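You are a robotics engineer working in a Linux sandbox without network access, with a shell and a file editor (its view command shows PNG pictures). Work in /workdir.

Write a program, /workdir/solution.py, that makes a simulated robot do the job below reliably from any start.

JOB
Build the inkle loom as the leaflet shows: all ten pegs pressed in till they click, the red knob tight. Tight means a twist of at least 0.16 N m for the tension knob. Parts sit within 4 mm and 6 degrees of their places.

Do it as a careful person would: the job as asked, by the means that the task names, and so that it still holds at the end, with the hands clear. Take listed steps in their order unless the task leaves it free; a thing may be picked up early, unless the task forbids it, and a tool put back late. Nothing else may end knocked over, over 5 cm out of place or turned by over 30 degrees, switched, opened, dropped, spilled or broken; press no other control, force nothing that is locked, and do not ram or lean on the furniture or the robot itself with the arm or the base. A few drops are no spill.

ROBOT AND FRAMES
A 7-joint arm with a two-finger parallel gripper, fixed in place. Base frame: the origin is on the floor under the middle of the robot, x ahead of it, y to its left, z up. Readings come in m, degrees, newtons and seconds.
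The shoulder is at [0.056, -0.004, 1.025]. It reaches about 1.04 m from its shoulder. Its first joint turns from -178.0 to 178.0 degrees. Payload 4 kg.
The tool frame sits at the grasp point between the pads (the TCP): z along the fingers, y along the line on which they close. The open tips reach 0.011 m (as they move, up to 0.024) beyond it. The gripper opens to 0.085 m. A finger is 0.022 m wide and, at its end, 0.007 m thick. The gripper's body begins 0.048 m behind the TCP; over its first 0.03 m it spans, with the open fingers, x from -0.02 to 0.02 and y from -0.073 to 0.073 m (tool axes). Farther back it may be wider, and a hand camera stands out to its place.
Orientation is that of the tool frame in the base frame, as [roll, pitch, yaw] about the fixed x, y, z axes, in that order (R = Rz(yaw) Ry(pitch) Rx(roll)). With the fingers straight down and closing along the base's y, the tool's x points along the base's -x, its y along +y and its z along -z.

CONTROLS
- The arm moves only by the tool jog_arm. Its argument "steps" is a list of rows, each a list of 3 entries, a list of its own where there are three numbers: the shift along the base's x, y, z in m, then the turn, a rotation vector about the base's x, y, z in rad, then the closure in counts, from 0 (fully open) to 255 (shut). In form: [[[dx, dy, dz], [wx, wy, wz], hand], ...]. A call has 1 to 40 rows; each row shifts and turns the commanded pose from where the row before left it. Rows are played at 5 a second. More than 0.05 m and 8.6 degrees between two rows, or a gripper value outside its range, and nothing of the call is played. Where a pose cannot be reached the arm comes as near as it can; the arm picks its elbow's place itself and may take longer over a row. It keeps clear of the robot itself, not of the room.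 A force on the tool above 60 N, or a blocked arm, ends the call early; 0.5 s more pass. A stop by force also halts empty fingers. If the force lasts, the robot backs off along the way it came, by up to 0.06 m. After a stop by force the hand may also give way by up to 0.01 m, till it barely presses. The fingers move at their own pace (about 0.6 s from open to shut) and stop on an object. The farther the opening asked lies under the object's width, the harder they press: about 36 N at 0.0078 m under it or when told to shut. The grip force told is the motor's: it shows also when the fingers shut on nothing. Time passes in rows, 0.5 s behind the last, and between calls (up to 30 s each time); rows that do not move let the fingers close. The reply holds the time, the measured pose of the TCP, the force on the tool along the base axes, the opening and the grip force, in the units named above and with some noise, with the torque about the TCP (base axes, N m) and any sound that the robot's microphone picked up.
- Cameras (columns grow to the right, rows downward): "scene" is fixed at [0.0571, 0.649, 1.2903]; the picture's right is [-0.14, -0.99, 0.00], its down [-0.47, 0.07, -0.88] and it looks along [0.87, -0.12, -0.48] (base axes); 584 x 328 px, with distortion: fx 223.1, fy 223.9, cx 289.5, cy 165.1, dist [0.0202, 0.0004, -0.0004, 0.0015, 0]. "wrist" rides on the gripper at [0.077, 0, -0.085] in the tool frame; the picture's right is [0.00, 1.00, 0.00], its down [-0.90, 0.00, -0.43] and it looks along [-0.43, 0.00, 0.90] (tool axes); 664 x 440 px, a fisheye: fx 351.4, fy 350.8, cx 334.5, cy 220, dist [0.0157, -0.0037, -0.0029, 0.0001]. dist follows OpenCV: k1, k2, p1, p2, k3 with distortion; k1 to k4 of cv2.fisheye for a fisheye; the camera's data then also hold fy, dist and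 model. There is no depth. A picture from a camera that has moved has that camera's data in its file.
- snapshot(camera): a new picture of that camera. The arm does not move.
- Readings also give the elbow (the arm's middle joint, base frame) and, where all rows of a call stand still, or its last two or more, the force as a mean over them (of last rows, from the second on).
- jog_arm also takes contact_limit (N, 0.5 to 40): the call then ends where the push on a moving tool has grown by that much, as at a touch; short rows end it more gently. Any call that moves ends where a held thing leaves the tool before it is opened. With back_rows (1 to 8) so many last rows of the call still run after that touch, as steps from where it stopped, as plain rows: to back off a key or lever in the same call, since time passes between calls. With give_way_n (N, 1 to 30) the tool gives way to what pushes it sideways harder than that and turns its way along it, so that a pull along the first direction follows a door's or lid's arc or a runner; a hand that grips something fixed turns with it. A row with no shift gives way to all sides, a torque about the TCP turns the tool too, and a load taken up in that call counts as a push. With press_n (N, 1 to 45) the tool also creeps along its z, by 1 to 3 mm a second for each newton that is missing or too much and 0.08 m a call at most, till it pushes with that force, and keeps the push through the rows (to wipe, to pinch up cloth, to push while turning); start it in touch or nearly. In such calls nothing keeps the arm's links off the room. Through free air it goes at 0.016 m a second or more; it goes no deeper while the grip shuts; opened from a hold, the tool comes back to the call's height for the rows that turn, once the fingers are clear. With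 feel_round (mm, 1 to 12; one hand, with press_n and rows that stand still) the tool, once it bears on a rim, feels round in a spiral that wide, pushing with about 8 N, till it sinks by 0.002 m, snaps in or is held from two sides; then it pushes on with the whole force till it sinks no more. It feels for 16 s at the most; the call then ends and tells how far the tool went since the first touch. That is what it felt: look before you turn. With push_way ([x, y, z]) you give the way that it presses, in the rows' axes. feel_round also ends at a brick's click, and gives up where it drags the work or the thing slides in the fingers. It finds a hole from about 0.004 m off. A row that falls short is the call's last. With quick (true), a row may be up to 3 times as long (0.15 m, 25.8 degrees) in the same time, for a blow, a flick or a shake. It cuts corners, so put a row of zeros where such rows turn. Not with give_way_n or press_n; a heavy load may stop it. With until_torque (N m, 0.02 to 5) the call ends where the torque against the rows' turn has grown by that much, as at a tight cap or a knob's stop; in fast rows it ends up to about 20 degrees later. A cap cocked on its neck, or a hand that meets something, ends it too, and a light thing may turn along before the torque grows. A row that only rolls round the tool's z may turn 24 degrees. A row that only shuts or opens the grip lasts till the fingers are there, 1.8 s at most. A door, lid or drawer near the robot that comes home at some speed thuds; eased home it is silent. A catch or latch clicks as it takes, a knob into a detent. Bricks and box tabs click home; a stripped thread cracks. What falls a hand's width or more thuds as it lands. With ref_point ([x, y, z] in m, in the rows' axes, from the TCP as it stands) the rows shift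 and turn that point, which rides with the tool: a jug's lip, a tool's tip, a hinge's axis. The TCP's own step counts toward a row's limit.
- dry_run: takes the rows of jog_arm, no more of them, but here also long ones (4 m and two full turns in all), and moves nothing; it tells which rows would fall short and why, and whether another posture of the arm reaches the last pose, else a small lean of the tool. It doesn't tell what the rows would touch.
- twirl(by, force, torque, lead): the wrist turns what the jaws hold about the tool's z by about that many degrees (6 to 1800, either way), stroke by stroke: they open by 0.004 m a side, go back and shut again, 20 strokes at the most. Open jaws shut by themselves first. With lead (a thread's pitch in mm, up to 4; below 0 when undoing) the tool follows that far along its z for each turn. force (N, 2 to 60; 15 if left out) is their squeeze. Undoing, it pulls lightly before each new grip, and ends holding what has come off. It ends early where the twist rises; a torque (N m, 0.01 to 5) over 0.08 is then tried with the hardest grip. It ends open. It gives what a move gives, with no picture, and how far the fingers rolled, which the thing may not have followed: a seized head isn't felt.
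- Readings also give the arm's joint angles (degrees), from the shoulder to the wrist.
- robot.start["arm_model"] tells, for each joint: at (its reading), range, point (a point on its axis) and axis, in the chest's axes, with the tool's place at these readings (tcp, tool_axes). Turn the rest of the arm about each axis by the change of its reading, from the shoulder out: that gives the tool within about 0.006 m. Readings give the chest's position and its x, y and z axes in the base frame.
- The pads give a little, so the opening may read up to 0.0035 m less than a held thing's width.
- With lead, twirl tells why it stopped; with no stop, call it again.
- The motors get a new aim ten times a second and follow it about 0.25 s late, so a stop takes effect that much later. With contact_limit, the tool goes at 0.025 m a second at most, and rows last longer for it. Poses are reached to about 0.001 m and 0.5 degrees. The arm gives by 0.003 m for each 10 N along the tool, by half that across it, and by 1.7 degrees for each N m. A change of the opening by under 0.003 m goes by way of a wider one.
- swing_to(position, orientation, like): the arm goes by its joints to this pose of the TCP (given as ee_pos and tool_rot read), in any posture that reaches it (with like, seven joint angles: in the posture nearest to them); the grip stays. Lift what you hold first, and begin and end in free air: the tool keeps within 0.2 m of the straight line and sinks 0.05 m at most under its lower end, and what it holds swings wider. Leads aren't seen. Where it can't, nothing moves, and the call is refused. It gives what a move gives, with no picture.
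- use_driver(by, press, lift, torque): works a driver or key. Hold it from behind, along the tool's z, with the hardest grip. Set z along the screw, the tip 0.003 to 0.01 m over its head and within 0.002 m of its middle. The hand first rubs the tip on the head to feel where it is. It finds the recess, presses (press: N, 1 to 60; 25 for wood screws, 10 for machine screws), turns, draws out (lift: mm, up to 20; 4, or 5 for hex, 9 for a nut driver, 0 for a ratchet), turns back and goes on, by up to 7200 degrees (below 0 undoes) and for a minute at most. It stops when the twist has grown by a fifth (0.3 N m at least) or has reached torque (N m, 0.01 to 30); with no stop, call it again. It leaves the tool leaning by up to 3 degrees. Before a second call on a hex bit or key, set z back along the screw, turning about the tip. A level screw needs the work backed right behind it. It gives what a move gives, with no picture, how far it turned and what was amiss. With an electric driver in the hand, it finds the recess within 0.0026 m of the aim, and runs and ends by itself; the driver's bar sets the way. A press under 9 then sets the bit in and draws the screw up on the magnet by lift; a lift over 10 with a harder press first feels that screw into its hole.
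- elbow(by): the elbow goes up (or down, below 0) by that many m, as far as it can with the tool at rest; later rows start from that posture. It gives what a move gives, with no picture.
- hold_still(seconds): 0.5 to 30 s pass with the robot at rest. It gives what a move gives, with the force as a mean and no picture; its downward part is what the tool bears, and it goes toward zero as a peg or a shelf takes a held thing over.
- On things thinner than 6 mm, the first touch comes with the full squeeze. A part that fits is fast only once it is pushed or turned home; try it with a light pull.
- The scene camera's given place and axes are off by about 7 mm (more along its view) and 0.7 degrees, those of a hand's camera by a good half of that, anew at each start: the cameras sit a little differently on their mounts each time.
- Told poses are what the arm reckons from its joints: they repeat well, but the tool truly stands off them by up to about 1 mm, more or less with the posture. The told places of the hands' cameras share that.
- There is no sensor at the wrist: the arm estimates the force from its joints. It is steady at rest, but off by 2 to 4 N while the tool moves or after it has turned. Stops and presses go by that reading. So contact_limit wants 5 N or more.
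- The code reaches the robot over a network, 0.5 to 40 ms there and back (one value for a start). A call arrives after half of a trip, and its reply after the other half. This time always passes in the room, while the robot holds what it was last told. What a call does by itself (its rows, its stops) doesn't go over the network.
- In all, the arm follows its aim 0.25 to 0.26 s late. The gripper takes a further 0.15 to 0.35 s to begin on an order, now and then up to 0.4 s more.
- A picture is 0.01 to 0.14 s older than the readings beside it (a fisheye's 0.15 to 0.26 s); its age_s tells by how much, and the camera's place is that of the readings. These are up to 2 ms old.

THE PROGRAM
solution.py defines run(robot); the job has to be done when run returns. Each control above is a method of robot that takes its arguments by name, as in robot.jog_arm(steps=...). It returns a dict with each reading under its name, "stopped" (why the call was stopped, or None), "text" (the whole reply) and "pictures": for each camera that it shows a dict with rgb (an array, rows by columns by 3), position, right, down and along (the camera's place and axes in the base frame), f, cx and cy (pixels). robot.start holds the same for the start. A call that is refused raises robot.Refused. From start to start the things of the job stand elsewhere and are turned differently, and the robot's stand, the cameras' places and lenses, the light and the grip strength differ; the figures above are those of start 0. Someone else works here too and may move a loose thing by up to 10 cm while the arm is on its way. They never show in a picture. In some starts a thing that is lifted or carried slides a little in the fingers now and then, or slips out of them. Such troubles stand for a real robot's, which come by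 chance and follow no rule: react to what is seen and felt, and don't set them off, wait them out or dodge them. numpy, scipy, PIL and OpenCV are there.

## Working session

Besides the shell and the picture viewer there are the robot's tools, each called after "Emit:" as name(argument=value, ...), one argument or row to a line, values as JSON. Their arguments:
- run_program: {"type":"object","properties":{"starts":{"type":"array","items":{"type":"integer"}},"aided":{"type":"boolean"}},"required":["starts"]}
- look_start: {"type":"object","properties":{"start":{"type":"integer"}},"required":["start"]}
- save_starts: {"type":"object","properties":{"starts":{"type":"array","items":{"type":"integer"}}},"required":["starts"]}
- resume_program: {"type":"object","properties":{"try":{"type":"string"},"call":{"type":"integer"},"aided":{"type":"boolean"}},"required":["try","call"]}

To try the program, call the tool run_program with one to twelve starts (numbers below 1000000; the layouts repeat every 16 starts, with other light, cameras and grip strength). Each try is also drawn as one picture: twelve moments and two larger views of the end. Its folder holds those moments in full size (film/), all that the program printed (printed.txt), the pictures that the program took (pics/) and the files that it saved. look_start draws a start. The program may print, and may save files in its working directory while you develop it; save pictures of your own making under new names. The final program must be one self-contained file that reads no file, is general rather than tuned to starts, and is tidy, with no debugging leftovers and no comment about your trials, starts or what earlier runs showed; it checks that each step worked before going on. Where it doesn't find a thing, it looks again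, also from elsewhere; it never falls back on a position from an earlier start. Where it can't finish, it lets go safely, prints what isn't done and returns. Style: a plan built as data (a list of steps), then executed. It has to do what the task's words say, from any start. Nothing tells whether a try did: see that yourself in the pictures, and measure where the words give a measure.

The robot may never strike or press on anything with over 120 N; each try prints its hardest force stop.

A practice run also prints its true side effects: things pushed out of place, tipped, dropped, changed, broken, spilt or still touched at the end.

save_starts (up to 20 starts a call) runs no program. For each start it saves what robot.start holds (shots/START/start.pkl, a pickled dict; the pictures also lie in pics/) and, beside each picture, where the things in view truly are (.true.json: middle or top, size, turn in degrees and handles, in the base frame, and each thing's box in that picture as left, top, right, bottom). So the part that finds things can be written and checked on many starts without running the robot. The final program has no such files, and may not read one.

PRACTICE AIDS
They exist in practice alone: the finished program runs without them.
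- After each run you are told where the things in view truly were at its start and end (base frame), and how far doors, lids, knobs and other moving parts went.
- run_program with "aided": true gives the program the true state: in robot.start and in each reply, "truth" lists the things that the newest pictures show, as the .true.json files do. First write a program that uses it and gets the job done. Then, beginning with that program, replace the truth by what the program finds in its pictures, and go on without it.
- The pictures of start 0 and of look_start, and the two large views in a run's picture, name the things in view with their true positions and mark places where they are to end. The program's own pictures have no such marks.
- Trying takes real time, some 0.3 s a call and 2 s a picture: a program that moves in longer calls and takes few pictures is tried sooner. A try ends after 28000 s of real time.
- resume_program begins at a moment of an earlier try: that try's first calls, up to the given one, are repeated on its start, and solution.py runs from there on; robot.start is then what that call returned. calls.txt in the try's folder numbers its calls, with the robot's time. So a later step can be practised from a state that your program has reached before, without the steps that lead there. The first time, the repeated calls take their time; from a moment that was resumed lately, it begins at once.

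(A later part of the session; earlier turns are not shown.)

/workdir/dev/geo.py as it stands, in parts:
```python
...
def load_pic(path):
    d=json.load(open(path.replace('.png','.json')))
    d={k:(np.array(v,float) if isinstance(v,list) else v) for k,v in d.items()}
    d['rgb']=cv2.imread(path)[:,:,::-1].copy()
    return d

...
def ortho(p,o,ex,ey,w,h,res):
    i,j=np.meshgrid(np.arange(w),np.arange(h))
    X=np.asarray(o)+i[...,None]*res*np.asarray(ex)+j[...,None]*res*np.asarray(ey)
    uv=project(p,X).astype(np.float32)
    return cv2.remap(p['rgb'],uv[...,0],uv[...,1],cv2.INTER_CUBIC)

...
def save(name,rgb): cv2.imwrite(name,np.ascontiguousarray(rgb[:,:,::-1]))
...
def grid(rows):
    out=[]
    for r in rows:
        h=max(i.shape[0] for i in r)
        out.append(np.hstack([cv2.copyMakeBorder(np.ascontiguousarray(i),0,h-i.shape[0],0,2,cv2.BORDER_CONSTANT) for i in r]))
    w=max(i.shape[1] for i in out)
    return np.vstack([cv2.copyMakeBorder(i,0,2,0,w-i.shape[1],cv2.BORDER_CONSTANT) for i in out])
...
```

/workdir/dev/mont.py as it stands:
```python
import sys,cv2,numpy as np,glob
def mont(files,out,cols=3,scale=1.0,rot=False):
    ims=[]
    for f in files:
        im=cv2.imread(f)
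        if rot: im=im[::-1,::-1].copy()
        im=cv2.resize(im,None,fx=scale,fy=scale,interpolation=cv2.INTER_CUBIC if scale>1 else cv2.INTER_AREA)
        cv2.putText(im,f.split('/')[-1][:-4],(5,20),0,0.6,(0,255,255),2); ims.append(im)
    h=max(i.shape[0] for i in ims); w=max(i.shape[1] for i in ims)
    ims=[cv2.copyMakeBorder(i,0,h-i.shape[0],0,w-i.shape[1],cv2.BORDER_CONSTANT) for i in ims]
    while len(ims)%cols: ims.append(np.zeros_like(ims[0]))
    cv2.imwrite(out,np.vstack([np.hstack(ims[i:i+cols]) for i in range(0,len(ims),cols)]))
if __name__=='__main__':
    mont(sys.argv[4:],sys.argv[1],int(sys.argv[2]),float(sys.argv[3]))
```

Emit:
run_program(
  starts=[1],
)

```text
start 1: the program ran to its end; ended at 21 s after 23 calls; force stops 0; side effects: none; picture: runs/005_start1/film.png
truly, at the start (base frame, m): short post middle [0.684, -0.009, 0.758], turned -45.0 degrees; tall post middle [0.801, -0.136, 0.758], turned -23.0 degrees; medium post middle [0.749, -0.046, 0.758], turned -45.0 degrees; tension block middle [0.417, 0.104, 0.762], turned 20.0 degrees; brass washer middle [0.498, 0.131, 0.76], turned -45.0 degrees; warp peg middle [0.223, 0.421, 0.763], turned -45.0 degrees; warp peg middle [0.253, 0.391, 0.763], turned -45.0 degrees; warp peg middle [0.282, 0.362, 0.763], turned -45.0 degrees; warp peg middle [0.312, 0.332, 0.763], turned -45.0 degrees; warp peg middle [0.342, 0.302, 0.763], turned -45.0 degrees; warp peg middle [0.315, 0.513, 0.763], turned -45.0 degrees; warp peg middle [0.345, 0.483, 0.763], turned -45.0 degrees; warp peg middle [0.374, 0.454, 0.763], turned -45.0 degrees; warp peg middle [0.404, 0.424, 0.763], turned -45.0 degrees; warp peg middle [0.434, 0.394, 0.763], turned -45.0 degrees; tension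 knob middle [0.525, 0.034, 0.759], turned 26.0 degrees
truly, at the end (base frame, m): short post middle [0.684, -0.009, 0.758], turned -45.0 degrees; tall post middle [0.801, -0.136, 0.758], turned -23.0 degrees; medium post middle [0.749, -0.046, 0.758], turned -45.0 degrees; tension block middle [0.417, 0.104, 0.762], turned 20.0 degrees; warp peg middle [0.223, 0.421, 0.763], turned -45.0 degrees; warp peg middle [0.253, 0.391, 0.763], turned -45.0 degrees; warp peg middle [0.282, 0.362, 0.763], turned -45.0 degrees; warp peg middle [0.312, 0.332, 0.763], turned -45.0 degrees; warp peg middle [0.342, 0.302, 0.763], turned -45.0 degrees; warp peg middle [0.315, 0.513, 0.763], turned -45.0 degrees; warp peg middle [0.345, 0.483, 0.763], turned -45.0 degrees; warp peg middle [0.374, 0.454, 0.763], turned -45.0 degrees; warp peg middle [0.404, 0.424, 0.763], turned -45.0 degrees; warp peg middle [0.434, 0.394, 0.763], turned -45.0 degrees; tension knob middle [0.525, 0.034, 0.759], turned 26.0 degrees
{'stopped': None, 'text': 'would fall short: row 1, 2 (row 1: joint 4, 6 at its end (1 is at the shoulder); short by 0.052 m and 0.0 degrees; no clear posture reaches the last pose from here)', 'would fall short': 'row 1, 2 (row 1: joint 4, 6 at its end (1 is at the shoulder); short by 0.052 m and 0.0 degrees; no clear posture reaches the last pose from here)', 'pictures': {}}
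{'stopped': None, 'text': 'would fall short: row 1 (row 1: joint 6, 7 at its end (1 is at the shoulder); short by 0.008 m and 12.0 degrees; another posture of the arm reaches the last pose)', 'would fall short': 'row 1 (row 1: joint 6, 7 at its end (1 is at the shoulder); short by 0.008 m and 12.0 degrees; another posture of the arm reaches the last pose)', 'pictures': {}}
{'stopped': None, 'text': 'every row is in reach', 'every row is in reach': '', 'pictures': {}}
{'stopped': None, 'time': 6.0, 'ee_pos': [0.3149, -0.4092, 1.1324], 'tool_rot': [-180.0, 0.1, -21.9], 'force': [3.9, -2.3, 0.7], 'grip_width': 0.0853, 'gripper_force': 0.0, 'joint angles': [-49.7, 23.8, 15.0, 60.7, -6.0, 96.2, 41.0]}
{'stopped': None, 'time': 8.4, 'ee_pos': [0.3146, -0.4092, 1.1321], 'tool_rot': [-180.0, 0.2, 23.1], 'force': [4.6, -2.9, 0.6], 'grip_width': 0.0853, 'gripper_force': 0.1, 'joint angles': [-68.2, 24.9, -18.1, 60.0, 7.7, 96.2, 75.7]}
{'stopped': None, 'time': 11.3, 'ee_pos': [0.3147, -0.4096, 1.1322], 'tool_rot': [179.9, 0.1, 67.8], 'force': [3.4, -2.7, 0.1], 'grip_width': 0.0853, 'gripper_force': 0.1, 'joint angles': [-71.0, 25.4, -23.2, 60.0, 9.8, 96.1, 118.8]}
time: 11.3
ee_pos: [0.3147, -0.4096, 1.1322]
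tool_rot: [179.9, 0.1, 67.8]
force: [3.4, -2.7, 0.1]
ft_torque: [0.5, 0.4, -0.1]
grip_width: 0.0853
gripper_force: 0.1
joint angles: [-71.0, 25.4, -23.2, 60.0, 9.8, 96.1, 118.8]
elbow: [0.112, -0.1699, 1.406]
chest position: [-0.0001, 0.0002, 1.0247]
chest axes: [[1.0, 0.0, 0.0], [0.0, 1.0, 0.0], [0.0, 0.0, 1.0]]
40 12.5 0.072 0.0
80 13.6 0.058 0.0
120 14.7 0.0452 0.1
160 15.8 0.0321 0.1
200 16.9 0.0181 0.0
220 18.1 0.0112 0.0
230 19.3 0.008 0.1
255 20.6 0.0 31.9
```

```bash
cd /workdir && ls runs/005_start1/pics/*.png | xargs -n1 basename | tr '\n' ' '; F=($(ls runs/005_start1/pics/*scene.png)); G=($(ls runs/005_start1/pics/*wrist.png)); cd dev; python3 - <<'EOF'
from geo import *
import glob
S=[load_pic(f) for f in sorted(glob.glob('../runs/005_start1/pics/*scene.png'))[1:]]
Wr=[load_pic(f) for f in sorted(glob.glob('../runs/005_start1/pics/*wrist.png'))[1:]]
tcp=np.array([0.3147,-0.4094,1.1322])
def side(p,yaw,ax):
    R=Rot.from_euler('xyz',[180,0,yaw],degrees=True).as_matrix()
    e=R[:,ax]; 
    if e@p['right']<0: sg=-1
    else: sg=1
    res=0.0006
    im=ortho(p,tcp-sg*e*0.13+Z*0.23,sg*e,-Z,int(.26/res),int(.27/res),res).copy()
    for k in range(-12,13,2):
        x=int((0.13+sg*k*0.01)/res); cv2.line(im,(x,0),(x,10),(255,255,0)); cv2.putText(im,str(k),(x-8,22),0,0.4,(255,0,0),1)
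    for k in range(-2,23,2):
        y=int((0.23-k*0.01)/res); cv2.line(im,(0,y),(10,y),(255,255,0)); cv2.putText(im,str(k),(12,y+4),0,0.4,(255,0,0),1)
    return im
save('../tmp/a.png',grid([[side(S[0],-21.9,1),side(S[1],23,1),side(S[2],67.8,0)],[w['rgb'][::1,110:550] for w in Wr]]))
save('../tmp/b.png',grid([[side(S[0],-21.9,0),side(S[2],67.8,1),side(S[4],67.8,1)]]))
EOF
```

```text
000_scene.png 000_wrist.png 006_scene.png 008_scene.png 010_scene.png 014_scene.png 015_wrist.png 018_scene.png 019_wrist.png 023_scene.png 024_wrist.png 
```

View /workdir/tmp/b.png

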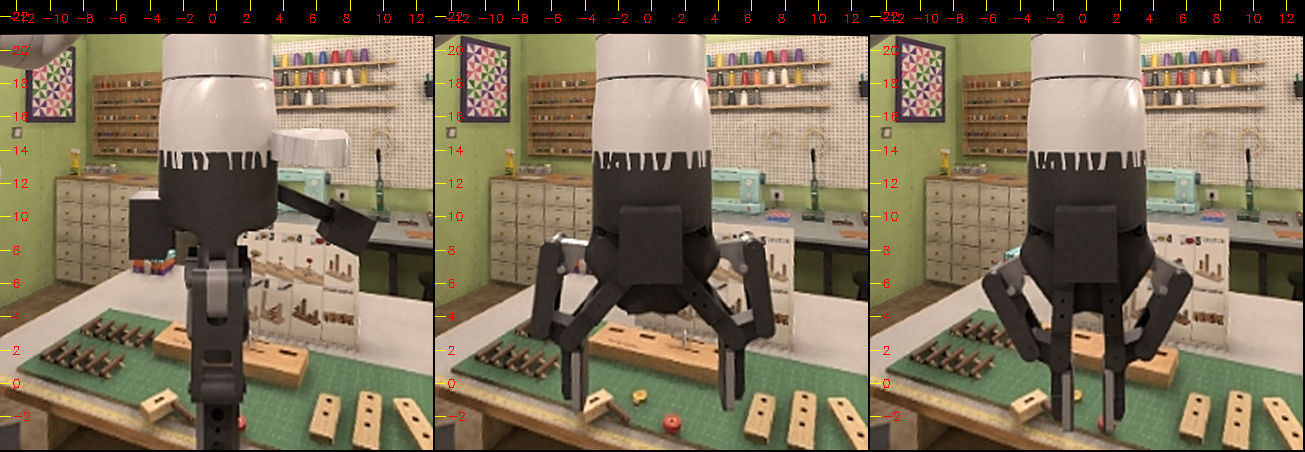

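```bash
cd /workdir/dev && cat > kin_test.py <<'EOF'
import numpy as np, pickle
from scipy.spatial.transform import Rotation as Rot
np.set_printoptions(precision=1,suppress=True,linewidth=160)
Z=np.array([0,0,1.])
def unit(a): a=np.asarray(a,float); return a/(np.linalg.norm(a,axis=-1,keepdims=True)+1e-12)
class Kin:
    def __init__(s,start):
        m=start['arm_model']; pts=np.array(m['point'])+start['chest position']
        s.S=np.array([pts[0,0],pts[0,1],pts[1,2]])
        s.L1=np.linalg.norm(pts[3]-s.S); s.L2=np.linalg.norm(pts[5]-pts[3]); s.L3=np.linalg.norm(np.array(m['tcp'])+start['chest position']-pts[5])
        s.lim=np.array(m['range'],float)
    def solve(s,T,psi):
        T=np.asarray(T).reshape(-1,1,4,4); psi=np.radians(psi)[None,:,None]
        R=T[...,:3,:3]; d=T[...,:3,3]-s.L3*R[...,2]-s.S
        D=np.linalg.norm(d,axis=-1,keepdims=True); n=d/D
        Dc=np.clip(D,0.15,s.L1+s.L2-1e-5)
        a=(s.L1**2-s.L2**2+Dc**2)/(2*Dc); h=np.sqrt(s.L1**2-a*a)
        side=unit(np.cross(Z,n)); up=np.cross(n,side)
        E=a*n+h*(np.cos(psi)*up+np.sin(psi)*side)
        e1=E/s.L1; e2=unit(Dc*n-E); y=unit(np.cross(e1,e2))
        q1=np.arctan2(e1[...,1],e1[...,0]); q2=np.arccos(e1[...,2])
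        y1=np.stack([-np.sin(q1),np.cos(q1),0*q1],-1); x1=np.cross(y1,e1)
        q3=np.arctan2((y*x1).sum(-1),(y*y1).sum(-1)); q4=np.arccos((e1*e2).sum(-1))
        M=np.stack([np.cross(y,e2),y,e2],-2)@(R*[-1,-1,1])
        q5=-np.arctan2(M[...,1,2],M[...,0,2]); q6=np.arccos(np.clip(M[...,2,2],-1,1)); q7=-np.arctan2(M[...,2,1],-M[...,2,0])
        return np.degrees(np.stack([q1,q2,q3,q4,q5,q6,q7],-1)),E+s.S
    def swivel(s,T,elbow):
        n=unit(T[:3,3]-s.L3*T[:3,2]-s.S); side=unit(np.cross(Z,n)); e=np.asarray(elbow)-s.S
        return np.degrees(np.arctan2(e@side,e@np.cross(n,side)))
if __name__=='__main__':
  for i in range(16):
    d=pickle.load(open(f'../shots/{i}/start.pkl','rb')); k=Kin(d)
    T=np.eye(4); T[:3,:3]=Rot.from_euler('xyz',d['tool_rot'],degrees=True).as_matrix(); T[:3,3]=d['ee_pos']
    ps=k.swivel(T,d['elbow']); q,E=k.solve(T,np.array([ps]))
    print(i,np.round([k.L1,k.L2,k.L3],4).tolist(),round(ps),q[0,0],d['joint angles'])
  U=np.array([1,-1,0])/2**.5; V=np.array([1,1,0])/2**.5
  def tool(u,v,z,t):
    t=np.radians(t); zz=V*np.sin(t)-Z*np.cos(t); x=-V*np.cos(t)-Z*np.sin(t)
    T=np.eye(4); T[:3,:3]=np.array([x,np.cross(zz,x),zz]).T; T[:3,3]=u*U+v*V+z*Z; return T
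  for a in [(-0.19,0.53,0.78,15),(-0.19,0.66,0.78,15),(-0.14,0.72,.78,15),(0.04,0.38,.78,15),(-0.09,0.38,.78,15),(0.064,0.65,0.83,15),(0.064,0.7,0.87,15),(0.15,0.65,0.99,15),(0.536,0.55,0.83,15),(0.39,0.7,0.91,15),(0.39,0.7,0.91,30),(0.2,0.7,0.99,15),(0.064,0.71,0.87,45),(0.164,0.565,0.87,45),(0.536,0.615,0.9,45)]:
    q,E=k.solve(tool(*a),np.array([30,45,60,75.])); print(a); print(np.c_[q[0],E[0,:,2]*100])
EOF
python3 kin_test.py
```

```text
0 [0.4209, 0.3144, 0.3095] -54 [-46.   40.7 -90.4  94.2  40.8  87.  133. ] [-43.7, 41.6, -87.4, 92.7, 41.6, 86.3, 133.9]
1 [0.4208, 0.3144, 0.3095] -12 [ -0.1  15.2 -36.6  84.9   9.1  82.9 143.4] [3.2, 15.6, -32.1, 84.1, 8.3, 82.7, 144.6]
2 [0.4208, 0.3145, 0.3095] -2 [ 41.9  14.   -5.3  79.3   1.2  86.7 132.9] [44.8, 14.0, -1.2, 79.2, 0.3, 86.7, 134.0]
3 [0.421, 0.3144, 0.3095] -64 [ -59.2   43.9 -100.2   89.7   43.6   97.3  142.3] [118.7, -44.7, 79.6, 91.2, 44.2, 96.5, 143.2]
4 [0.4209, 0.3145, 0.3095] -34 [-31.6  28.8 -67.6  87.8  26.8  81.3 142.4] [-29.1, 29.6, -64.3, 86.4, 26.8, 80.8, 143.5]
5 [0.4208, 0.3144, 0.3095] -10 [ 22.   26.8 -19.7  75.    8.9  79.7 138.7] [23.6, 27.1, -16.8, 74.5, 7.7, 79.5, 140.0]
6 [0.4208, 0.3144, 0.3095] -8 [ 26.9  26.8 -15.6  75.3   7.1  78.9 137.8] [28.7, 26.9, -12.4, 75.0, 5.7, 78.7, 139.1]
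7 [0.4208, 0.3144, 0.3095] -3 [ 40.4  18.1  -8.3  81.9   2.6  80.2 131.3] [42.8, 18.2, -4.6, 81.7, 1.4, 80.2, 132.6]
8 [0.4207, 0.3144, 0.3095] -2 [ 47.9  17.5  -4.9  91.6   1.5  71.1 127.1] [50.3, 17.5, -1.3, 91.5, 0.4, 71.1, 128.4]
9 [0.4209, 0.3145, 0.3095] -28 [-38.7  22.3 -67.3  88.2  20.6  83.3 150.5] [-35.6, 23.0, -63.2, 86.7, 20.6, 83.0, 151.6]
10 [0.4208, 0.3144, 0.3095] -1 [ 61.8   5.2  -8.7  90.7   0.9  84.  109.3] [69.4, 5.2, 0.0, 90.7, 0.0, 84.1, 110.5]
11 [0.4208, 0.3145, 0.3095] -23 [-18.9  19.9 -57.8  80.9  16.8  88.1 142.1] [-15.5, 20.6, -53.3, 79.6, 16.4, 87.8, 143.3]
12 [0.4209, 0.3144, 0.3095] -67 [ -50.1   44.7 -102.4   87.5   44.2  100.5  132.8] [127.9, -45.5, 77.4, 89.0, 44.8, 99.6, 133.7]
13 [0.4209, 0.3144, 0.3095] -26 [-25.4  21.5 -61.6  80.8  18.8  88.7 145.1] [-22.2, 22.2, -57.3, 79.3, 18.5, 88.4, 146.4]
14 [0.4208, 0.3145, 0.3095] 14 [ -17.9   28.2   25.7   77.9  -12.1   76.6 -136.3] [-16.3, 27.7, 28.4, 78.6, -13.1, 76.9, -135.2]
15 [0.4208, 0.3144, 0.3095] 12 [   8.3   20.9   27.5   83.7   -9.7   77.8 -160.4] [10.8, 20.4, 31.2, 84.5, -10.6, 78.0, -159.1]
(-0.19, 0.53, 0.78, 15)
[[ 100.1   49.6   40.7  101.5  -47.5   31.2 -169.3  129.7]
 [ 108.1   56.9   56.9  101.5  -64.8   42.1 -157.   125.4]
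 [ 113.    65.7   70.7  101.5  -76.    54.4 -151.2  119.8]
 [ 115.4   75.2   82.9  101.5  -84.6   67.3 -148.6  113.2]]
(-0.19, 0.66, 0.78, 15)
[[  86.    58.4   35.8   74.7  -36.1   43.1 -179.2  124.5]
 [  92.4   63.8   51.7   74.7  -53.9   50.4 -169.2  121.1]
 [  96.7   70.4   66.3   74.7  -68.3   59.5 -163.1  116.6]
 [  99.    77.8   79.8   74.7  -80.5   69.5 -160.   111.4]]
(-0.14, 0.72, 0.78, 15)
[[  76.7   62.3   34.2   63.7  -34.8   48.3 -176.7  122. ]
 [  82.2   66.8   50.    63.7  -52.1   54.5 -168.4  119. ]
 [  86.1   72.5   64.8   63.7  -66.9   62.3 -163.   115.1]
 [  88.2   78.9   78.8   63.7  -80.    70.9 -160.2  110.6]]
(0.04, 0.38, 0.78, 15)
[[  81.3   39.7   50.   141.4 -101.4   30.5  -79.   134.8]
 [  89.7   49.2   66.1  141.4  -97.4   45.3  -83.   130. ]
 [  93.9   59.8   78.5  141.4  -95.4   60.2  -85.1  123.6]
 [  95.2   70.9   89.1  141.4  -94.    75.1  -86.4  116.2]]
(-0.09, 0.38, 0.78, 15)
[[ 107.1   40.7   48.9  135.6  -90.8   23.2 -117.   134.4]
 [ 115.7   50.1   64.9  135.6  -91.1   38.2 -117.5  129.5]
 [ 120.    60.7   77.5  135.6  -91.5   53.1 -117.9  123.1]
 [ 121.6   71.8   88.1  135.6  -91.9   68.1 -118.5  115.6]]
(0.064, 0.65, 0.83, 15)
[[  65.3   49.2   40.4   87.   -46.4   44.6 -143.2  129.9]
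 [  72.6   55.8   57.    87.   -61.7   54.1 -134.1  126.1]
 [  77.    63.7   71.4   87.   -73.7   64.9 -129.   121.1]
 [  78.9   72.2   84.4   87.   -83.9   76.4 -126.6  115.3]]
(0.064, 0.7, 0.87, 15)
[[  61.8   50.8   38.8   72.7  -39.1   53.6 -152.7  129.1]
 [  68.2   56.3   55.6   72.7  -54.7   61.  -144.5  125.8]
 [  72.2   63.    70.5   72.7  -68.    69.9 -139.2  121.6]
 [  74.    70.4   84.2   72.7  -79.9   79.6 -136.3  116.6]]
(0.15, 0.65, 0.99, 15)
[[  56.3   39.7   44.6   71.5  -35.6   66.5 -146.1  134.8]
 [  62.9   45.7   62.4   71.5  -49.6   73.2 -138.3  131.8]
 [  66.2   52.7   77.6   71.5  -62.    81.5 -132.6  127.9]
 [  67.1   60.1   91.2   71.5  -73.5   90.7 -128.8  123.4]]
(0.536, 0.55, 0.83, 15)
[[   8.2   62.1   34.    52.4  -45.8   66.9 -110.5  122.2]
 [  12.9   65.9   49.9   52.4  -60.4   73.  -105.7  119.7]
 [  16.1   70.6   65.    52.4  -74.1   79.9 -102.7  116.4]
 [  17.9   76.    79.5   52.4  -87.2   87.4 -101.5  112.7]]
(0.39, 0.7, 0.91, 15)
[[  22.7   61.4   33.3   36.6  -39.1   75.8 -137.1  122.6]
 [  26.1   64.1   49.3   36.6  -53.9   79.7 -133.3  120.9]
 [  28.5   67.5   64.8   36.6  -68.2   84.4 -130.6  118.6]
 [  29.8   71.3   79.7   36.6  -82.3   89.6 -129.3  116. ]]
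(0.39, 0.7, 0.91, 30)
[[  26.3   53.8   36.9   62.7  -59.1   56.6 -114.6  127.3]
 [  31.9   58.5   53.5   62.7  -73.2   64.8 -110.5  124.4]
 [  35.5   64.3   68.7   62.7  -85.9   73.5 -108.8  120.7]
 [  37.3   70.8   82.9   62.7  -97.9   82.4 -109.1  116.3]]
(0.2, 0.7, 0.99, 15)
[[  45.3   46.9   38.8   54.9  -35.2   73.  -148.   131.2]
 [  50.6   51.3   56.    54.9  -49.5   78.3 -142.   128.8]
 [  53.8   56.6   71.7   54.9  -62.9   84.8 -137.5  125.7]
 [  55.1   62.3   86.2   54.9  -75.8   92.2 -134.8  122. ]]
(0.064, 0.71, 0.87, 45)
[[  69.3   47.3   42.3  105.3 -118.5   29.3  -75.5  131. ]
 [  77.4   55.    58.7  105.3 -116.4   41.2  -86.2  126.6]
 [  82.2   64.1   72.3  105.3 -117.5   53.2  -94.5  120.8]
 [  84.4   73.9   84.3  105.3 -120.4   64.9 -102.1  114.1]]
(0.164, 0.565, 0.87, 45)
[[  57.5   40.8   48.7  128.5 -122.8   49.3  -49.5  134.3]
 [  66.    50.1   64.8  128.5 -119.8   62.   -58.8  129.5]
 [  70.4   60.5   77.5  128.5 -119.3   74.9  -66.7  123.2]
 [  71.9   71.5   88.2  128.5 -120.6   87.8  -74.1  115.8]]
(0.536, 0.615, 0.9, 45)
[[   6.9   57.4   35.9   67.4  -83.5   62.2  -81.5  125.1]
 [  12.8   62.3   52.1   67.4  -95.2   71.6  -81.4  122. ]
 [  16.7   68.4   67.    67.4 -106.4   80.9  -83.3  118. ]
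 [  18.8   75.2   80.9   67.4 -117.8   89.7  -86.8  113.2]]
```

```bash
cd /workdir/dev && cat > mech_head.py <<'EOF'
import numpy as np, cv2, pickle
from scipy.spatial.transform import Rotation as Rot
np.set_printoptions(precision=4,suppress=True,linewidth=160)
U=np.array([1,-1,0])/2**.5; V=np.array([1,1,0])/2**.5; Z=np.array([0,0,1.])
def W(u,v,z): return u*U+v*V+z*Z
def uvz(X): X=np.asarray(X); return np.array([X@U,X@V,X[2]])
def unit(a): a=np.asarray(a,float); return a/(np.linalg.norm(a,axis=-1,keepdims=True)+1e-12)
def pose(p,R=np.eye(3)): T=np.eye(4); T[:3,:3]=R; T[:3,3]=p; return T
def tool(p,z,x):
    z=unit(z); x=unit(x-z*(x@z)); return pose(p,np.array([x,np.cross(z,x),z]).T)
def sh(T,d): T=T.copy(); T[:3,3]+=d; return T
def counts(w): return int(np.clip(round(255*(1-w/0.0853)),0,255))
EOF
sed -n '/^class Kin/,/^if __name__/p' kin_test.py | head -n -1 >> mech_head.py; cat >> mech_head.py <<'EOF'
class Arm:
    def __init__(s,robot):
        s.r=robot; s.hand=0; s.read(robot.start)
        if s.last['gripper_force']>10: s.hand=255
        s.k=Kin(robot.start if 'arm_model' in robot.start else pickle.load(open('/workdir/shots/13/start.pkl','rb')))
    def read(s,r,tag=None):
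        s.last=r; s.T=pose(r['ee_pos'],Rot.from_euler('xyz',r['tool_rot'],degrees=True).as_matrix())
        if tag:
            extra=[l for l in r['text'].split('\n') if l.split(':')[0] not in('time','ee_pos','tool_rot','force','ft_torque','grip_width','gripper_force','joint angles','elbow','chest position','chest axes',"joints allow a turn about the tool's z of")]
            print(tag,'t',r['time'],'p',uvz(r['ee_pos']),'F',uvz(r['force']).round(1),'w',r['grip_width'],r['gripper_force'],'psi',round(s.k.swivel(s.T,r['elbow'])),'q7',r['joint angles'][6],r['stopped'],extra)
        return r
    def go(s,*Ts,hand=None,step=0.04,astep=8,tag=None,still=0,**kw):
        if hand is not None: s.hand=hand
        rows=[]; A=s.T
        for T in Ts:
            d=T[:3,3]-A[:3,3]; w=Rot.from_matrix(T[:3,:3]@A[:3,:3].T).as_rotvec()
            n=int(max(1,np.ceil(np.linalg.norm(d)/step),np.ceil(np.degrees(np.linalg.norm(w))/astep)))
            rows+=[[(d/n).tolist(),(w/n).tolist(),s.hand]]*n; A=T
        rows+=[[[0,0,0],[0,0,0],s.hand]]*still
        for i in range(0,len(rows),40):
            r=s.read(s.r.jog_arm(steps=rows[i:i+40],**kw),tag)
            if r['stopped']: break
        if 'out of reach' in r['text']: print('SHORT',r['text'])
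        return r
    def grip(s,h,tag=None):
        s.hand=h; return s.read(s.r.jog_arm(steps=[[[0,0,0],[0,0,0],h]]),tag)
    def still(s,n,tag=None,**kw): return s.read(s.r.jog_arm(steps=[[[0,0,0],[0,0,0],s.hand]]*n,**kw),tag)
    def swing(s,T,psi,tag=None):
        q,_=s.k.solve(T,np.array([float(psi)]))
        return s.read(s.r.swing_to(position=T[:3,3].tolist(),orientation=Rot.from_matrix(T[:3,:3]).as_euler('xyz',degrees=True).tolist(),like=q[0,0].tolist()),tag)
    def snap(s,names=()):
        r=s.r.snapshot(camera='wrist')
        for t in r.get('truth',[]):
            if t['name'] in names: print('   truth',t['name'],uvz(t['centre']),t['yaw'],t['tilt'],t['foot_top_z'],t['size'])
        return r
B=np.array([0.2997,0.6449]); TOP=0.783; MAT=0.751
EOF
cd .. && cat dev/mech_head.py > solution.py && cat >> solution.py <<'EOF'
def run(robot):
    A=Arm(robot)
    yaw=np.radians(27); ex=np.array([np.cos(yaw),np.sin(yaw),0]); ey=np.cross(Z,ex)
    c=np.array([0.418,0.193,0.762])+ey*0.031
    G=tool(c+Z*0.016,-Z,ex)
    A.swing(sh(G,Z*0.2),0,'swing')
    A.go(sh(G,Z*0.06),hand=counts(0.055),tag='hover'); A.snap(['tension block'])
    A.go(G,step=0.02,tag='down'); A.grip(255,'grip'); A.go(sh(G,Z*0.09),step=0.02,tag='lift'); A.snap(['tension block'])
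    st=W(B[0]+0.046,B[1]+0.020,0)
    P=tool(st+Z*(TOP+0.011+0.016),-Z,U)
    A.go(sh(P,Z*0.06),tag='over'); A.snap(['tension block','loom base'])
    A.go(sh(P,Z*0.038),step=0.02,tag='near')
    A.go(sh(P,-Z*0.004),step=0.004,contact_limit=8,tag='place')
    A.still(3,'still'); A.still(3,'still')
    A.go(sh(A.T,-Z*0.003),step=0.001,tag='push3',still=3); A.still(3,'still'); A.go(sh(A.T,-Z*0.001),step=0.001,tag='push1',still=3)
    A.grip(counts(0.05),'open'); A.go(sh(P,Z*0.09),tag='up'); A.snap(['tension block','loom base'])
    # washer
    w=W(B[0]+0.010,B[1]-0.150,0.760)
    G=tool(w+Z*(0.0225-0.004),-Z,V)
    A.go(sh(G,Z*0.12),hand=counts(0.045),tag='hover'); A.snap(['brass washer'])
    A.go(sh(G,Z*0.02),G,step=0.02,tag='down'); A.grip(255,'grip'); A.go(sh(G,Z*0.08),step=0.02,tag='lift'); A.snap(['brass washer'])
    P=tool(st+Z*(0.817+0.001+0.0185),-Z,V)
    A.go(sh(P,Z*0.02),tag='over'); A.go(sh(P,Z*0.003),step=0.01,tag='near'); A.snap(['brass washer'])
    A.go(sh(P,-Z*0.012),step=0.002,contact_limit=6,tag='place'); A.snap(['brass washer'])
    A.grip(counts(0.045),'open'); A.go(sh(P,Z*0.06),tag='up'); A.snap(['tension block','brass washer'])
    # knob
    G=tool(np.array([0.714,0.055,0.751+0.003+0.022]),-Z,V)
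    A.go(sh(G,Z*0.12),hand=counts(0.055),tag='hover'); A.snap(['tension knob'])
    A.go(sh(G,Z*0.02),G,step=0.02,tag='down'); A.grip(255,'grip'); A.go(sh(G,Z*0.09),step=0.02,tag='lift'); A.snap(['tension knob'])
    P=tool(st+Z*(0.817+0.025),-Z,V)
    A.go(sh(P,Z*0.02),tag='over'); A.go(sh(P,Z*0.004),step=0.01,tag='near'); A.snap(['tension knob'])
    A.go(sh(P,-Z*0.006),step=0.002,contact_limit=6,tag='place'); A.snap(['tension knob'])
    for i in range(3):
        r=A.read(robot.twirl(by=1440,torque=0.25,lead=1.25),'twirl'); print(r['ft_torque'], r['tool_rot']); A.snap(['tension knob','tension block'])
    A.go(sh(A.T,Z*0.06),hand=counts(0.05),tag='up'); A.snap(['tension block','tension knob','brass washer'])
EOF
```

```text
(no output)
```

Emit:
run_program(
  starts=[13],
  aided=true,
)

```text
start 13: the program ran to its end; ended at 252 s after 52 calls; force stops 0; side effects: none; picture: runs/006_start13/film.png
truly, at the start (base frame, m): short post middle [0.754, -0.009, 0.758], turned -45.0 degrees; tall post middle [0.899, -0.069, 0.758], turned -45.0 degrees; medium post middle [0.82, -0.046, 0.758], turned -45.0 degrees; tension block middle [0.418, 0.193, 0.762], turned 27.0 degrees; brass washer middle [0.569, 0.131, 0.76], turned -45.0 degrees; warp peg middle [0.294, 0.421, 0.763], turned -45.0 degrees; warp peg middle [0.323, 0.392, 0.763], turned -45.0 degrees; warp peg middle [0.353, 0.362, 0.763], turned -45.0 degrees; warp peg middle [0.383, 0.332, 0.763], turned -45.0 degrees; warp peg middle [0.412, 0.302, 0.763], turned -45.0 degrees; warp peg middle [0.386, 0.513, 0.763], turned -45.0 degrees; warp peg middle [0.415, 0.483, 0.763], turned -45.0 degrees; warp peg middle [0.445, 0.454, 0.763], turned -45.0 degrees; warp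 peg middle [0.475, 0.424, 0.763], turned -45.0 degrees; warp peg middle [0.504, 0.394, 0.763], turned -45.0 degrees; tension knob middle [0.714, 0.055, 0.759], turned 28.0 degrees
truly, at the end (base frame, m): short post middle [0.755, -0.009, 0.758], turned -45.0 degrees; tall post middle [0.899, -0.069, 0.758], turned -45.0 degrees; medium post middle [0.82, -0.046, 0.758], turned -45.0 degrees; tension block middle [0.694, 0.205, 0.796], turned -45.0 degrees; warp peg middle [0.294, 0.421, 0.763], turned -45.0 degrees; warp peg middle [0.323, 0.392, 0.763], turned -45.0 degrees; warp peg middle [0.353, 0.362, 0.763], turned -45.0 degrees; warp peg middle [0.383, 0.332, 0.763], turned -45.0 degrees; warp peg middle [0.413, 0.302, 0.763], turned -45.0 degrees; warp peg middle [0.386, 0.513, 0.763], turned -45.0 degrees; warp peg middle [0.415, 0.483, 0.763], turned -45.0 degrees; warp peg middle [0.445, 0.454, 0.763], turned -45.0 degrees; warp peg middle [0.475, 0.424, 0.763], turned -45.0 degrees; warp peg middle [0.504, 0.394, 0.763], turned -45.0 degrees; tension knob middle [0.715, 0.227, 0.817], turned -77.0 degrees; loom base middle [0.669, 0.244, 0.784], turned -45.0 degrees
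8.5 None []
   truth tension knob [0.4667 0.5431 0.849 ] 28.0 0 [0.841, 0.857] [0.032, 0.032, 0.016]
over t 53.8 p [0.3454 0.6651 0.8616] F [-0.3  0.3 -0.5] w 0.0312 40.4 psi -7 q7 25.0 None []
near t 54.7 p [0.3456 0.6652 0.8469] F [1.3 1.6 1. ] w 0.0312 40.3 psi -7 q7 24.9 None []
   truth tension knob [0.3458 0.6654 0.831 ] 28.0 0 [0.823, 0.839] [0.032, 0.032, 0.016]
place t 56.7 p [0.3457 0.6656 0.8414] F [ 0.6 -1.  -1.1] w 0.0312 40.4 psi -7 q7 25.0 stopped in row 6: the force on the tool changed by as much as was asked; the commanded pose now lies on the row's line, as far along as the tool got ["stopped in row 6: the force on the tool changed by as much as was asked; the commanded pose now lies on the row's line, as far along as the tool got"]
   truth tension knob [0.3458 0.6654 0.825 ] 28.0 0 [0.817, 0.833] [0.032, 0.032, 0.016]
twirl t 120.8 p [0.3451 0.6661 0.839 ] F [-0.8 -1.1 -1.3] w 0.046 0.1 psi 19 q7 -156.9 None ['mean force: [-1.54, -0.26, -1.15]', 'fingers rolled: 910.0', 'strokes: 6']
[0.52, -0.22, -0.36] [-179.5, -0.1, -145.2]
   truth tension block [0.3458 0.6357 0.796 ] -45.0 0 [0.785, 0.807] [0.066, 0.094, 0.022]
   truth tension knob [0.3458 0.6654 0.822 ] -162.0 0 [0.814, 0.83] [0.032, 0.032, 0.016]
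twirl t 182.4 p [0.3459 0.6664 0.8384] F [-0.6 -1.5 -0.4] w 0.046 0.2 psi 18 q7 -157.8 None ['mean force: [-2.34, -1.57, -0.17]', 'fingers rolled: 720.0', 'strokes: 5']
[0.55, -0.11, -0.35] [-179.6, -0.1, -145.5]
   truth tension block [0.3458 0.6357 0.796 ] -45.0 0 [0.785, 0.807] [0.066, 0.094, 0.022]
   truth tension knob [0.3458 0.6654 0.819 ] -161.0 0 [0.811, 0.828] [0.032, 0.032, 0.016]
twirl t 250.4 p [0.3453 0.6656 0.8371] F [-0.3 -1.4 -2.1] w 0.0467 0.1 psi -3 q7 -21.3 the twist at the wrist rose to the torque asked for ['mean force: [-1.14, -0.64, -2.04]', 'fingers rolled: 629.0', 'strokes: 6', 'stopped: the twist at the wrist rose to the torque asked for']
[0.03, -0.3, 0.02] [179.8, -0.3, -2.3]
   truth tension block [0.3458 0.6357 0.796 ] -45.0 0 [0.785, 0.807] [0.066, 0.094, 0.022]
   truth tension knob [0.3451 0.6661 0.817 ] -77.0 0 [0.809, 0.825] [0.032, 0.032, 0.016]
up t 251.8 p [0.3451 0.6653 0.8973] F [-0.4 -1.2 -1.3] w 0.05 0.0 psi -4 q7 -21.2 None []
   truth tension block [0.3458 0.6357 0.796 ] -45.0 0 [0.785, 0.807] [0.066, 0.094, 0.022]
   truth brass washer [0.3451 0.6661 0.808 ] -45.0 0 [0.807, 0.809] [0.028, 0.028, 0.002]
   truth tension knob [0.3451 0.6661 0.817 ] -77.0 0 [0.809, 0.825] [0.032, 0.032, 0.016]
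```

```bash
cd /workdir; head -36 runs/006_start13/printed.txt | cut -c1-260; F=($(ls runs/006_start13/pics/*wrist.png)); python3 dev/mont.py tmp/a.png 4 0.62 ${F[@]:1:18}
```

```text
swing t 8.3 p [0.1295 0.4414 0.9778] F [ 1.9 -1.1 -0.8] w 0.0853 0.0 psi -2 q7 -6.1 None []
hover t 9.7 p [0.1296 0.4422 0.838 ] F [1.3 0.2 0.5] w 0.0552 0.1 psi -1 q7 -6.0 None []
   truth tension block [0.1591 0.432  0.762 ] 27.0 0 [0.751, 0.773] [0.066, 0.094, 0.022]
down t 11.0 p [0.13   0.4411 0.7781] F [ 1.1 -0.6 -0.3] w 0.0552 0.0 psi -1 q7 -5.6 None []
grip t 12.8 p [0.13   0.4414 0.7783] F [ 1.  -0.8  0.3] w 0.034 41.1 psi -1 q7 -5.6 None ['mean force: [0.12, -0.99, 0.13]']
lift t 14.3 p [0.1293 0.4419 0.869 ] F [ 0.4 -0.1 -0.7] w 0.034 41.0 psi -1 q7 -6.2 None []
   truth tension block [0.1584 0.4327 0.853 ] 27.0 0 [0.841, 0.864] [0.066, 0.094, 0.022]
over t 16.8 p [0.3466 0.6646 0.8683] F [-0.3 -0.8  0.3] w 0.034 41.0 psi 12 q7 -58.7 None []
   truth tension block [0.3465 0.635  0.852 ] -45.0 1 [0.84, 0.864] [0.066, 0.094, 0.022]
near t 17.8 p [0.3451 0.6648 0.848 ] F [ 0.3 -1.   0.1] w 0.034 40.7 psi 12 q7 -58.8 None []
place t 20.5 p [0.3449 0.6651 0.8116] F [-0.7 -1.6  5.7] w 0.034 40.3 psi 12 q7 -58.4 None []
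still t 21.6 p [0.3449 0.6651 0.8116] F [-0.8 -1.6  6. ] w 0.034 40.7 psi 12 q7 -58.4 None ['mean force: [-1.65, -0.54, 5.78]']
still t 22.7 p [0.3449 0.6651 0.8116] F [-0.8 -1.6  5.7] w 0.034 40.5 psi 12 q7 -58.4 None ['mean force: [-1.64, -0.53, 5.72]']
push3 t 24.6 p [0.3449 0.6651 0.8116] F [-1.3 -2.9  9.6] w 0.034 41.0 psi 12 q7 -58.4 None ['mean force: [-3.15, -1.02, 9.4]']
still t 25.7 p [0.3449 0.6651 0.8116] F [-1.7 -2.8  9.4] w 0.034 40.7 psi 12 q7 -58.4 None ['mean force: [-3.1, -0.92, 9.44]']
push1 t 27.2 p [0.3449 0.6651 0.8116] F [-1.6 -3.3 10.8] w 0.034 40.9 psi 12 q7 -58.4 None ['mean force: [-3.59, -1.25, 10.7]']
open t 29.2 p [0.3446 0.6648 0.8117] F [-0.3  0.7 -1.1] w 0.0496 0.1 psi 12 q7 -58.4 None ['mean force: [0.03, 0.93, -0.72]']
up t 30.4 p [0.3466 0.6645 0.8914] F [0.  0.3 0.4] w 0.0496 0.0 psi 11 q7 -59.4 None []
   truth tension block [0.3451 0.635  0.796 ] -45.0 0 [0.785, 0.807] [0.066, 0.094, 0.022]
hover t 33.5 p [0.3091 0.495  0.8985] F [0.1 0.3 1. ] w 0.0452 0.0 psi -4 q7 28.2 None []
   truth brass washer [0.3097 0.495  0.76  ] -45.0 0 [0.759, 0.761] [0.028, 0.028, 0.002]
down t 35.6 p [0.3091 0.4944 0.7774] F [-0.5 -0.1 -0.1] w 0.0452 0.0 psi -4 q7 27.5 None []
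grip t 37.2 p [0.3094 0.4946 0.7775] F [ 0.1  0.4 -1.6] w 0.0281 40.4 psi -4 q7 27.6 None ['mean force: [0.35, -0.04, -1.13]']
lift t 38.7 p [0.3099 0.4958 0.8593] F [ 0.5 -0.6 -1.4] w 0.0281 40.6 psi -4 q7 28.0 None []
   truth brass washer [0.3104 0.4957 0.842 ] -45.0 1 [0.841, 0.843] [0.028, 0.028, 0.002]
over t 40.3 p [0.3456 0.6643 0.8547] F [ 0.8  0.6 -1.5] w 0.0281 40.7 psi -6 q7 25.2 None []
near t 41.2 p [0.3459 0.6651 0.8407] F [-0.8 -1.1  0. ] w 0.0281 40.8 psi -6 q7 25.1 None []
   truth brass washer [0.3458 0.6654 0.823 ] -45.0 1 [0.822, 0.825] [0.028, 0.028, 0.002]
place t 43.1 p [0.3456 0.6652 0.8347] F [ 0.6 -1.   0.6] w 0.0281 41.1 psi -6 q7 25.1 stopped in row 7: the force on the tool changed by as much as was asked; the commanded pose now lies on the row's line, as far along as the tool got ["stopped in row 7: the f
   truth brass washer [0.3458 0.6654 0.817 ] -45.0 2 [0.816, 0.819] [0.028, 0.028, 0.002]
open t 44.2 p [0.3456 0.6652 0.8347] F [ 0.8 -1.5  0.4] w 0.0456 0.0 psi -6 q7 25.1 None ['mean force: [-0.49, -1.27, 0.49]']
up t 45.4 p [0.3461 0.665  0.8965] F [2.  2.4 0. ] w 0.0456 0.0 psi -7 q7 25.4 None []
   truth tension block [0.3451 0.635  0.796 ] -45.0 0 [0.785, 0.807] [0.066, 0.094, 0.022]
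   truth brass washer [0.3444 0.6654 0.808 ] -45.0 0 [0.807, 0.809] [0.028, 0.028, 0.002]
hover t 46.9 p [0.4664 0.5432 0.8959] F [0.8 2.1 0. ] w 0.0545 0.0 psi -6 q7 39.0 None []
   truth tension knob [0.466  0.5438 0.759 ] 28.0 0 [0.751, 0.767] [0.032, 0.032, 0.016]
```

View /workdir/tmp/a.png

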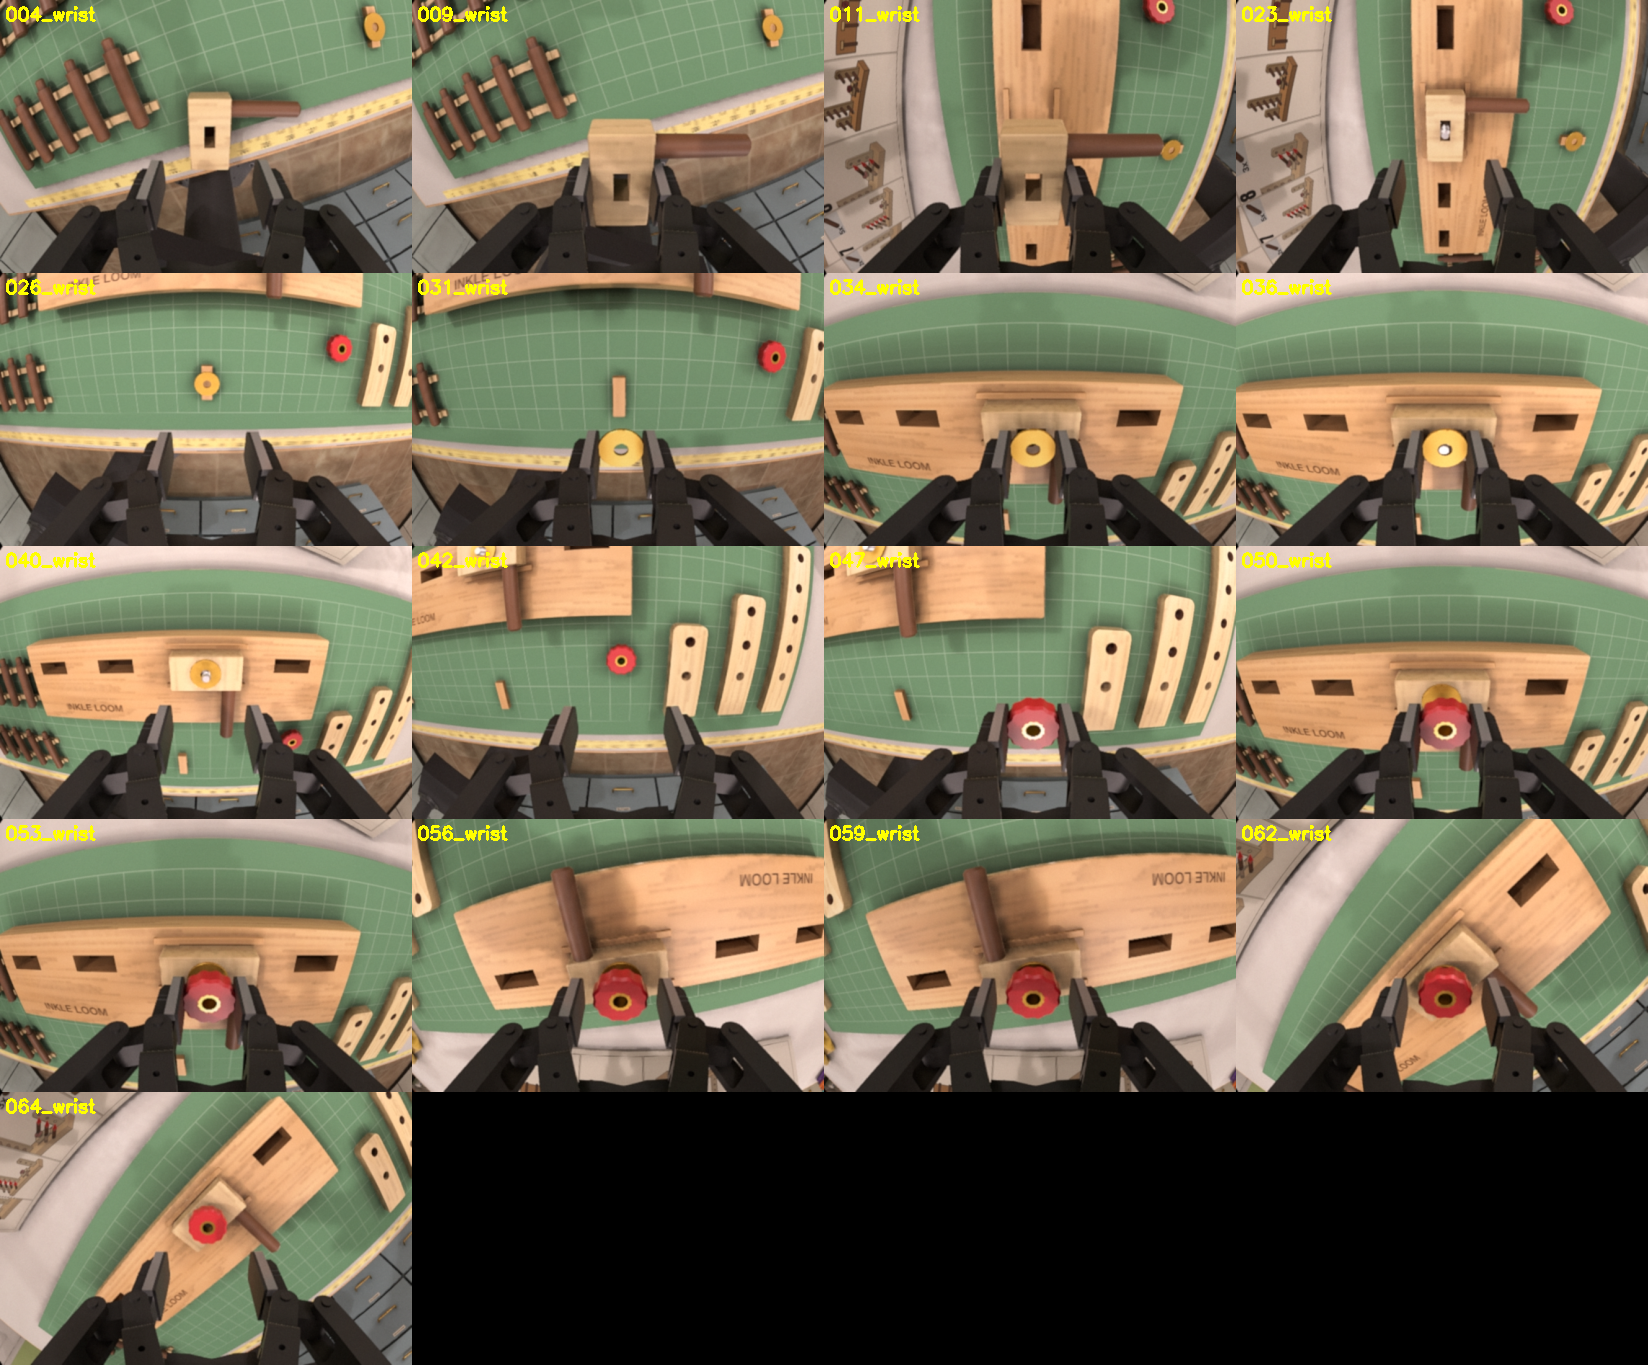

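```bash
cd /workdir && sed -i 's/TOP=0.783/TOP=0.785/' dev/mech_head.py && cat dev/mech_head.py > solution.py && cat >> solution.py <<'EOF'
def rz(a): return Rot.from_rotvec(Z*np.radians(a)).as_matrix()
def post(A,name,c,L,mu,sg):
    # post frame: origin at foot middle, x across, y along to the head, z out of the holed face
    Pn=pose(np.array(c)-V*L/2,np.array([U,V,Z]).T)
    if name=='tall post': G=tool(Pn[:3,3]+V*0.03+Z*0.0165,unit(-Z+V*0.6),V)
    else: G=tool(np.array(c)+Z*0.0165,unit(-Z+V*0.15),V)
    A.go(sh(G,Z*0.15),hand=counts(0.06),tag='hover'); A.go(sh(G,Z*0.03),G,step=0.02,tag='down'); A.grip(255,'grip')
    hold=np.linalg.inv(Pn)@A.T
    A.go(sh(G,Z*0.08),step=0.02,tag='lift'); A.snap([name])
    S=pose(W(B[0]+0.13,B[1]-0.07,0.7585),np.array([-U,-V,Z]).T)
    mid=pose(W(B[0]+0.16,B[1]-0.13,0.85),rz(-90)@np.array([U,V,Z]).T)
    A.go(mid@hold,sh(S,Z*0.09)@hold,tag='turn'); A.go(sh(S,Z*0.01)@hold,step=0.02); A.go(sh(S,-Z*0.002)@hold,step=0.003,contact_limit=6,tag='lay')
    A.grip(counts(0.06),'open'); A.go(sh(A.T,Z*0.12)); A.snap([name])
    hold=tool(np.array([0,L-0.03,-0.0075+0.0015])+np.array([0,1,1])*0.022/2**.5+np.array([0,-1,1])*0.011/2**.5,np.array([0,-1,-1.]),np.array([0,-1,1.]))
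    G=S@hold
    A.swing(sh(G,Z*0.15),45,'swing'); A.go(sh(G,Z*0.03),G,step=0.02,tag='down'); A.grip(255,'grip')
    A.go(sh(G,Z*0.1),step=0.02,tag='lift'); A.snap([name])
    M=pose(W(B[0]+mu,B[1]+0.02,TOP),np.array([U,Z,-V]).T)
    up=sh(M,Z*0.06-V*0.1)@hold
    half=tool(up[:3,3],G[:3,2],U*sg)
    for s in (1,-1):
        h=tool(up[:3,3],G[:3,2],U*s); print(s,A.k.solve(np.array([A.T,h,up]),np.array([45.]))[0][:,0].round())
    A.go(half,up,tag='roll'); A.snap([name])
    A.go(sh(M,Z*0.04)@hold,sh(M,Z*0.006)@hold,step=0.02,tag='near'); A.snap([name])
    return M,hold
def run(robot):
    A=Arm(robot); A.hand=counts(0.05)
    A.go(sh(A.T,Z*0.05))
    M,hold=post(A,'short post',[0.755,-0.009,0.7585],0.114,-0.136,-1)
    A.go(sh(M,-Z*0.03)@hold,step=0.003,contact_limit=8,tag='insert'); A.snap(['short post'])
EOF
```

```text
(no output)
```

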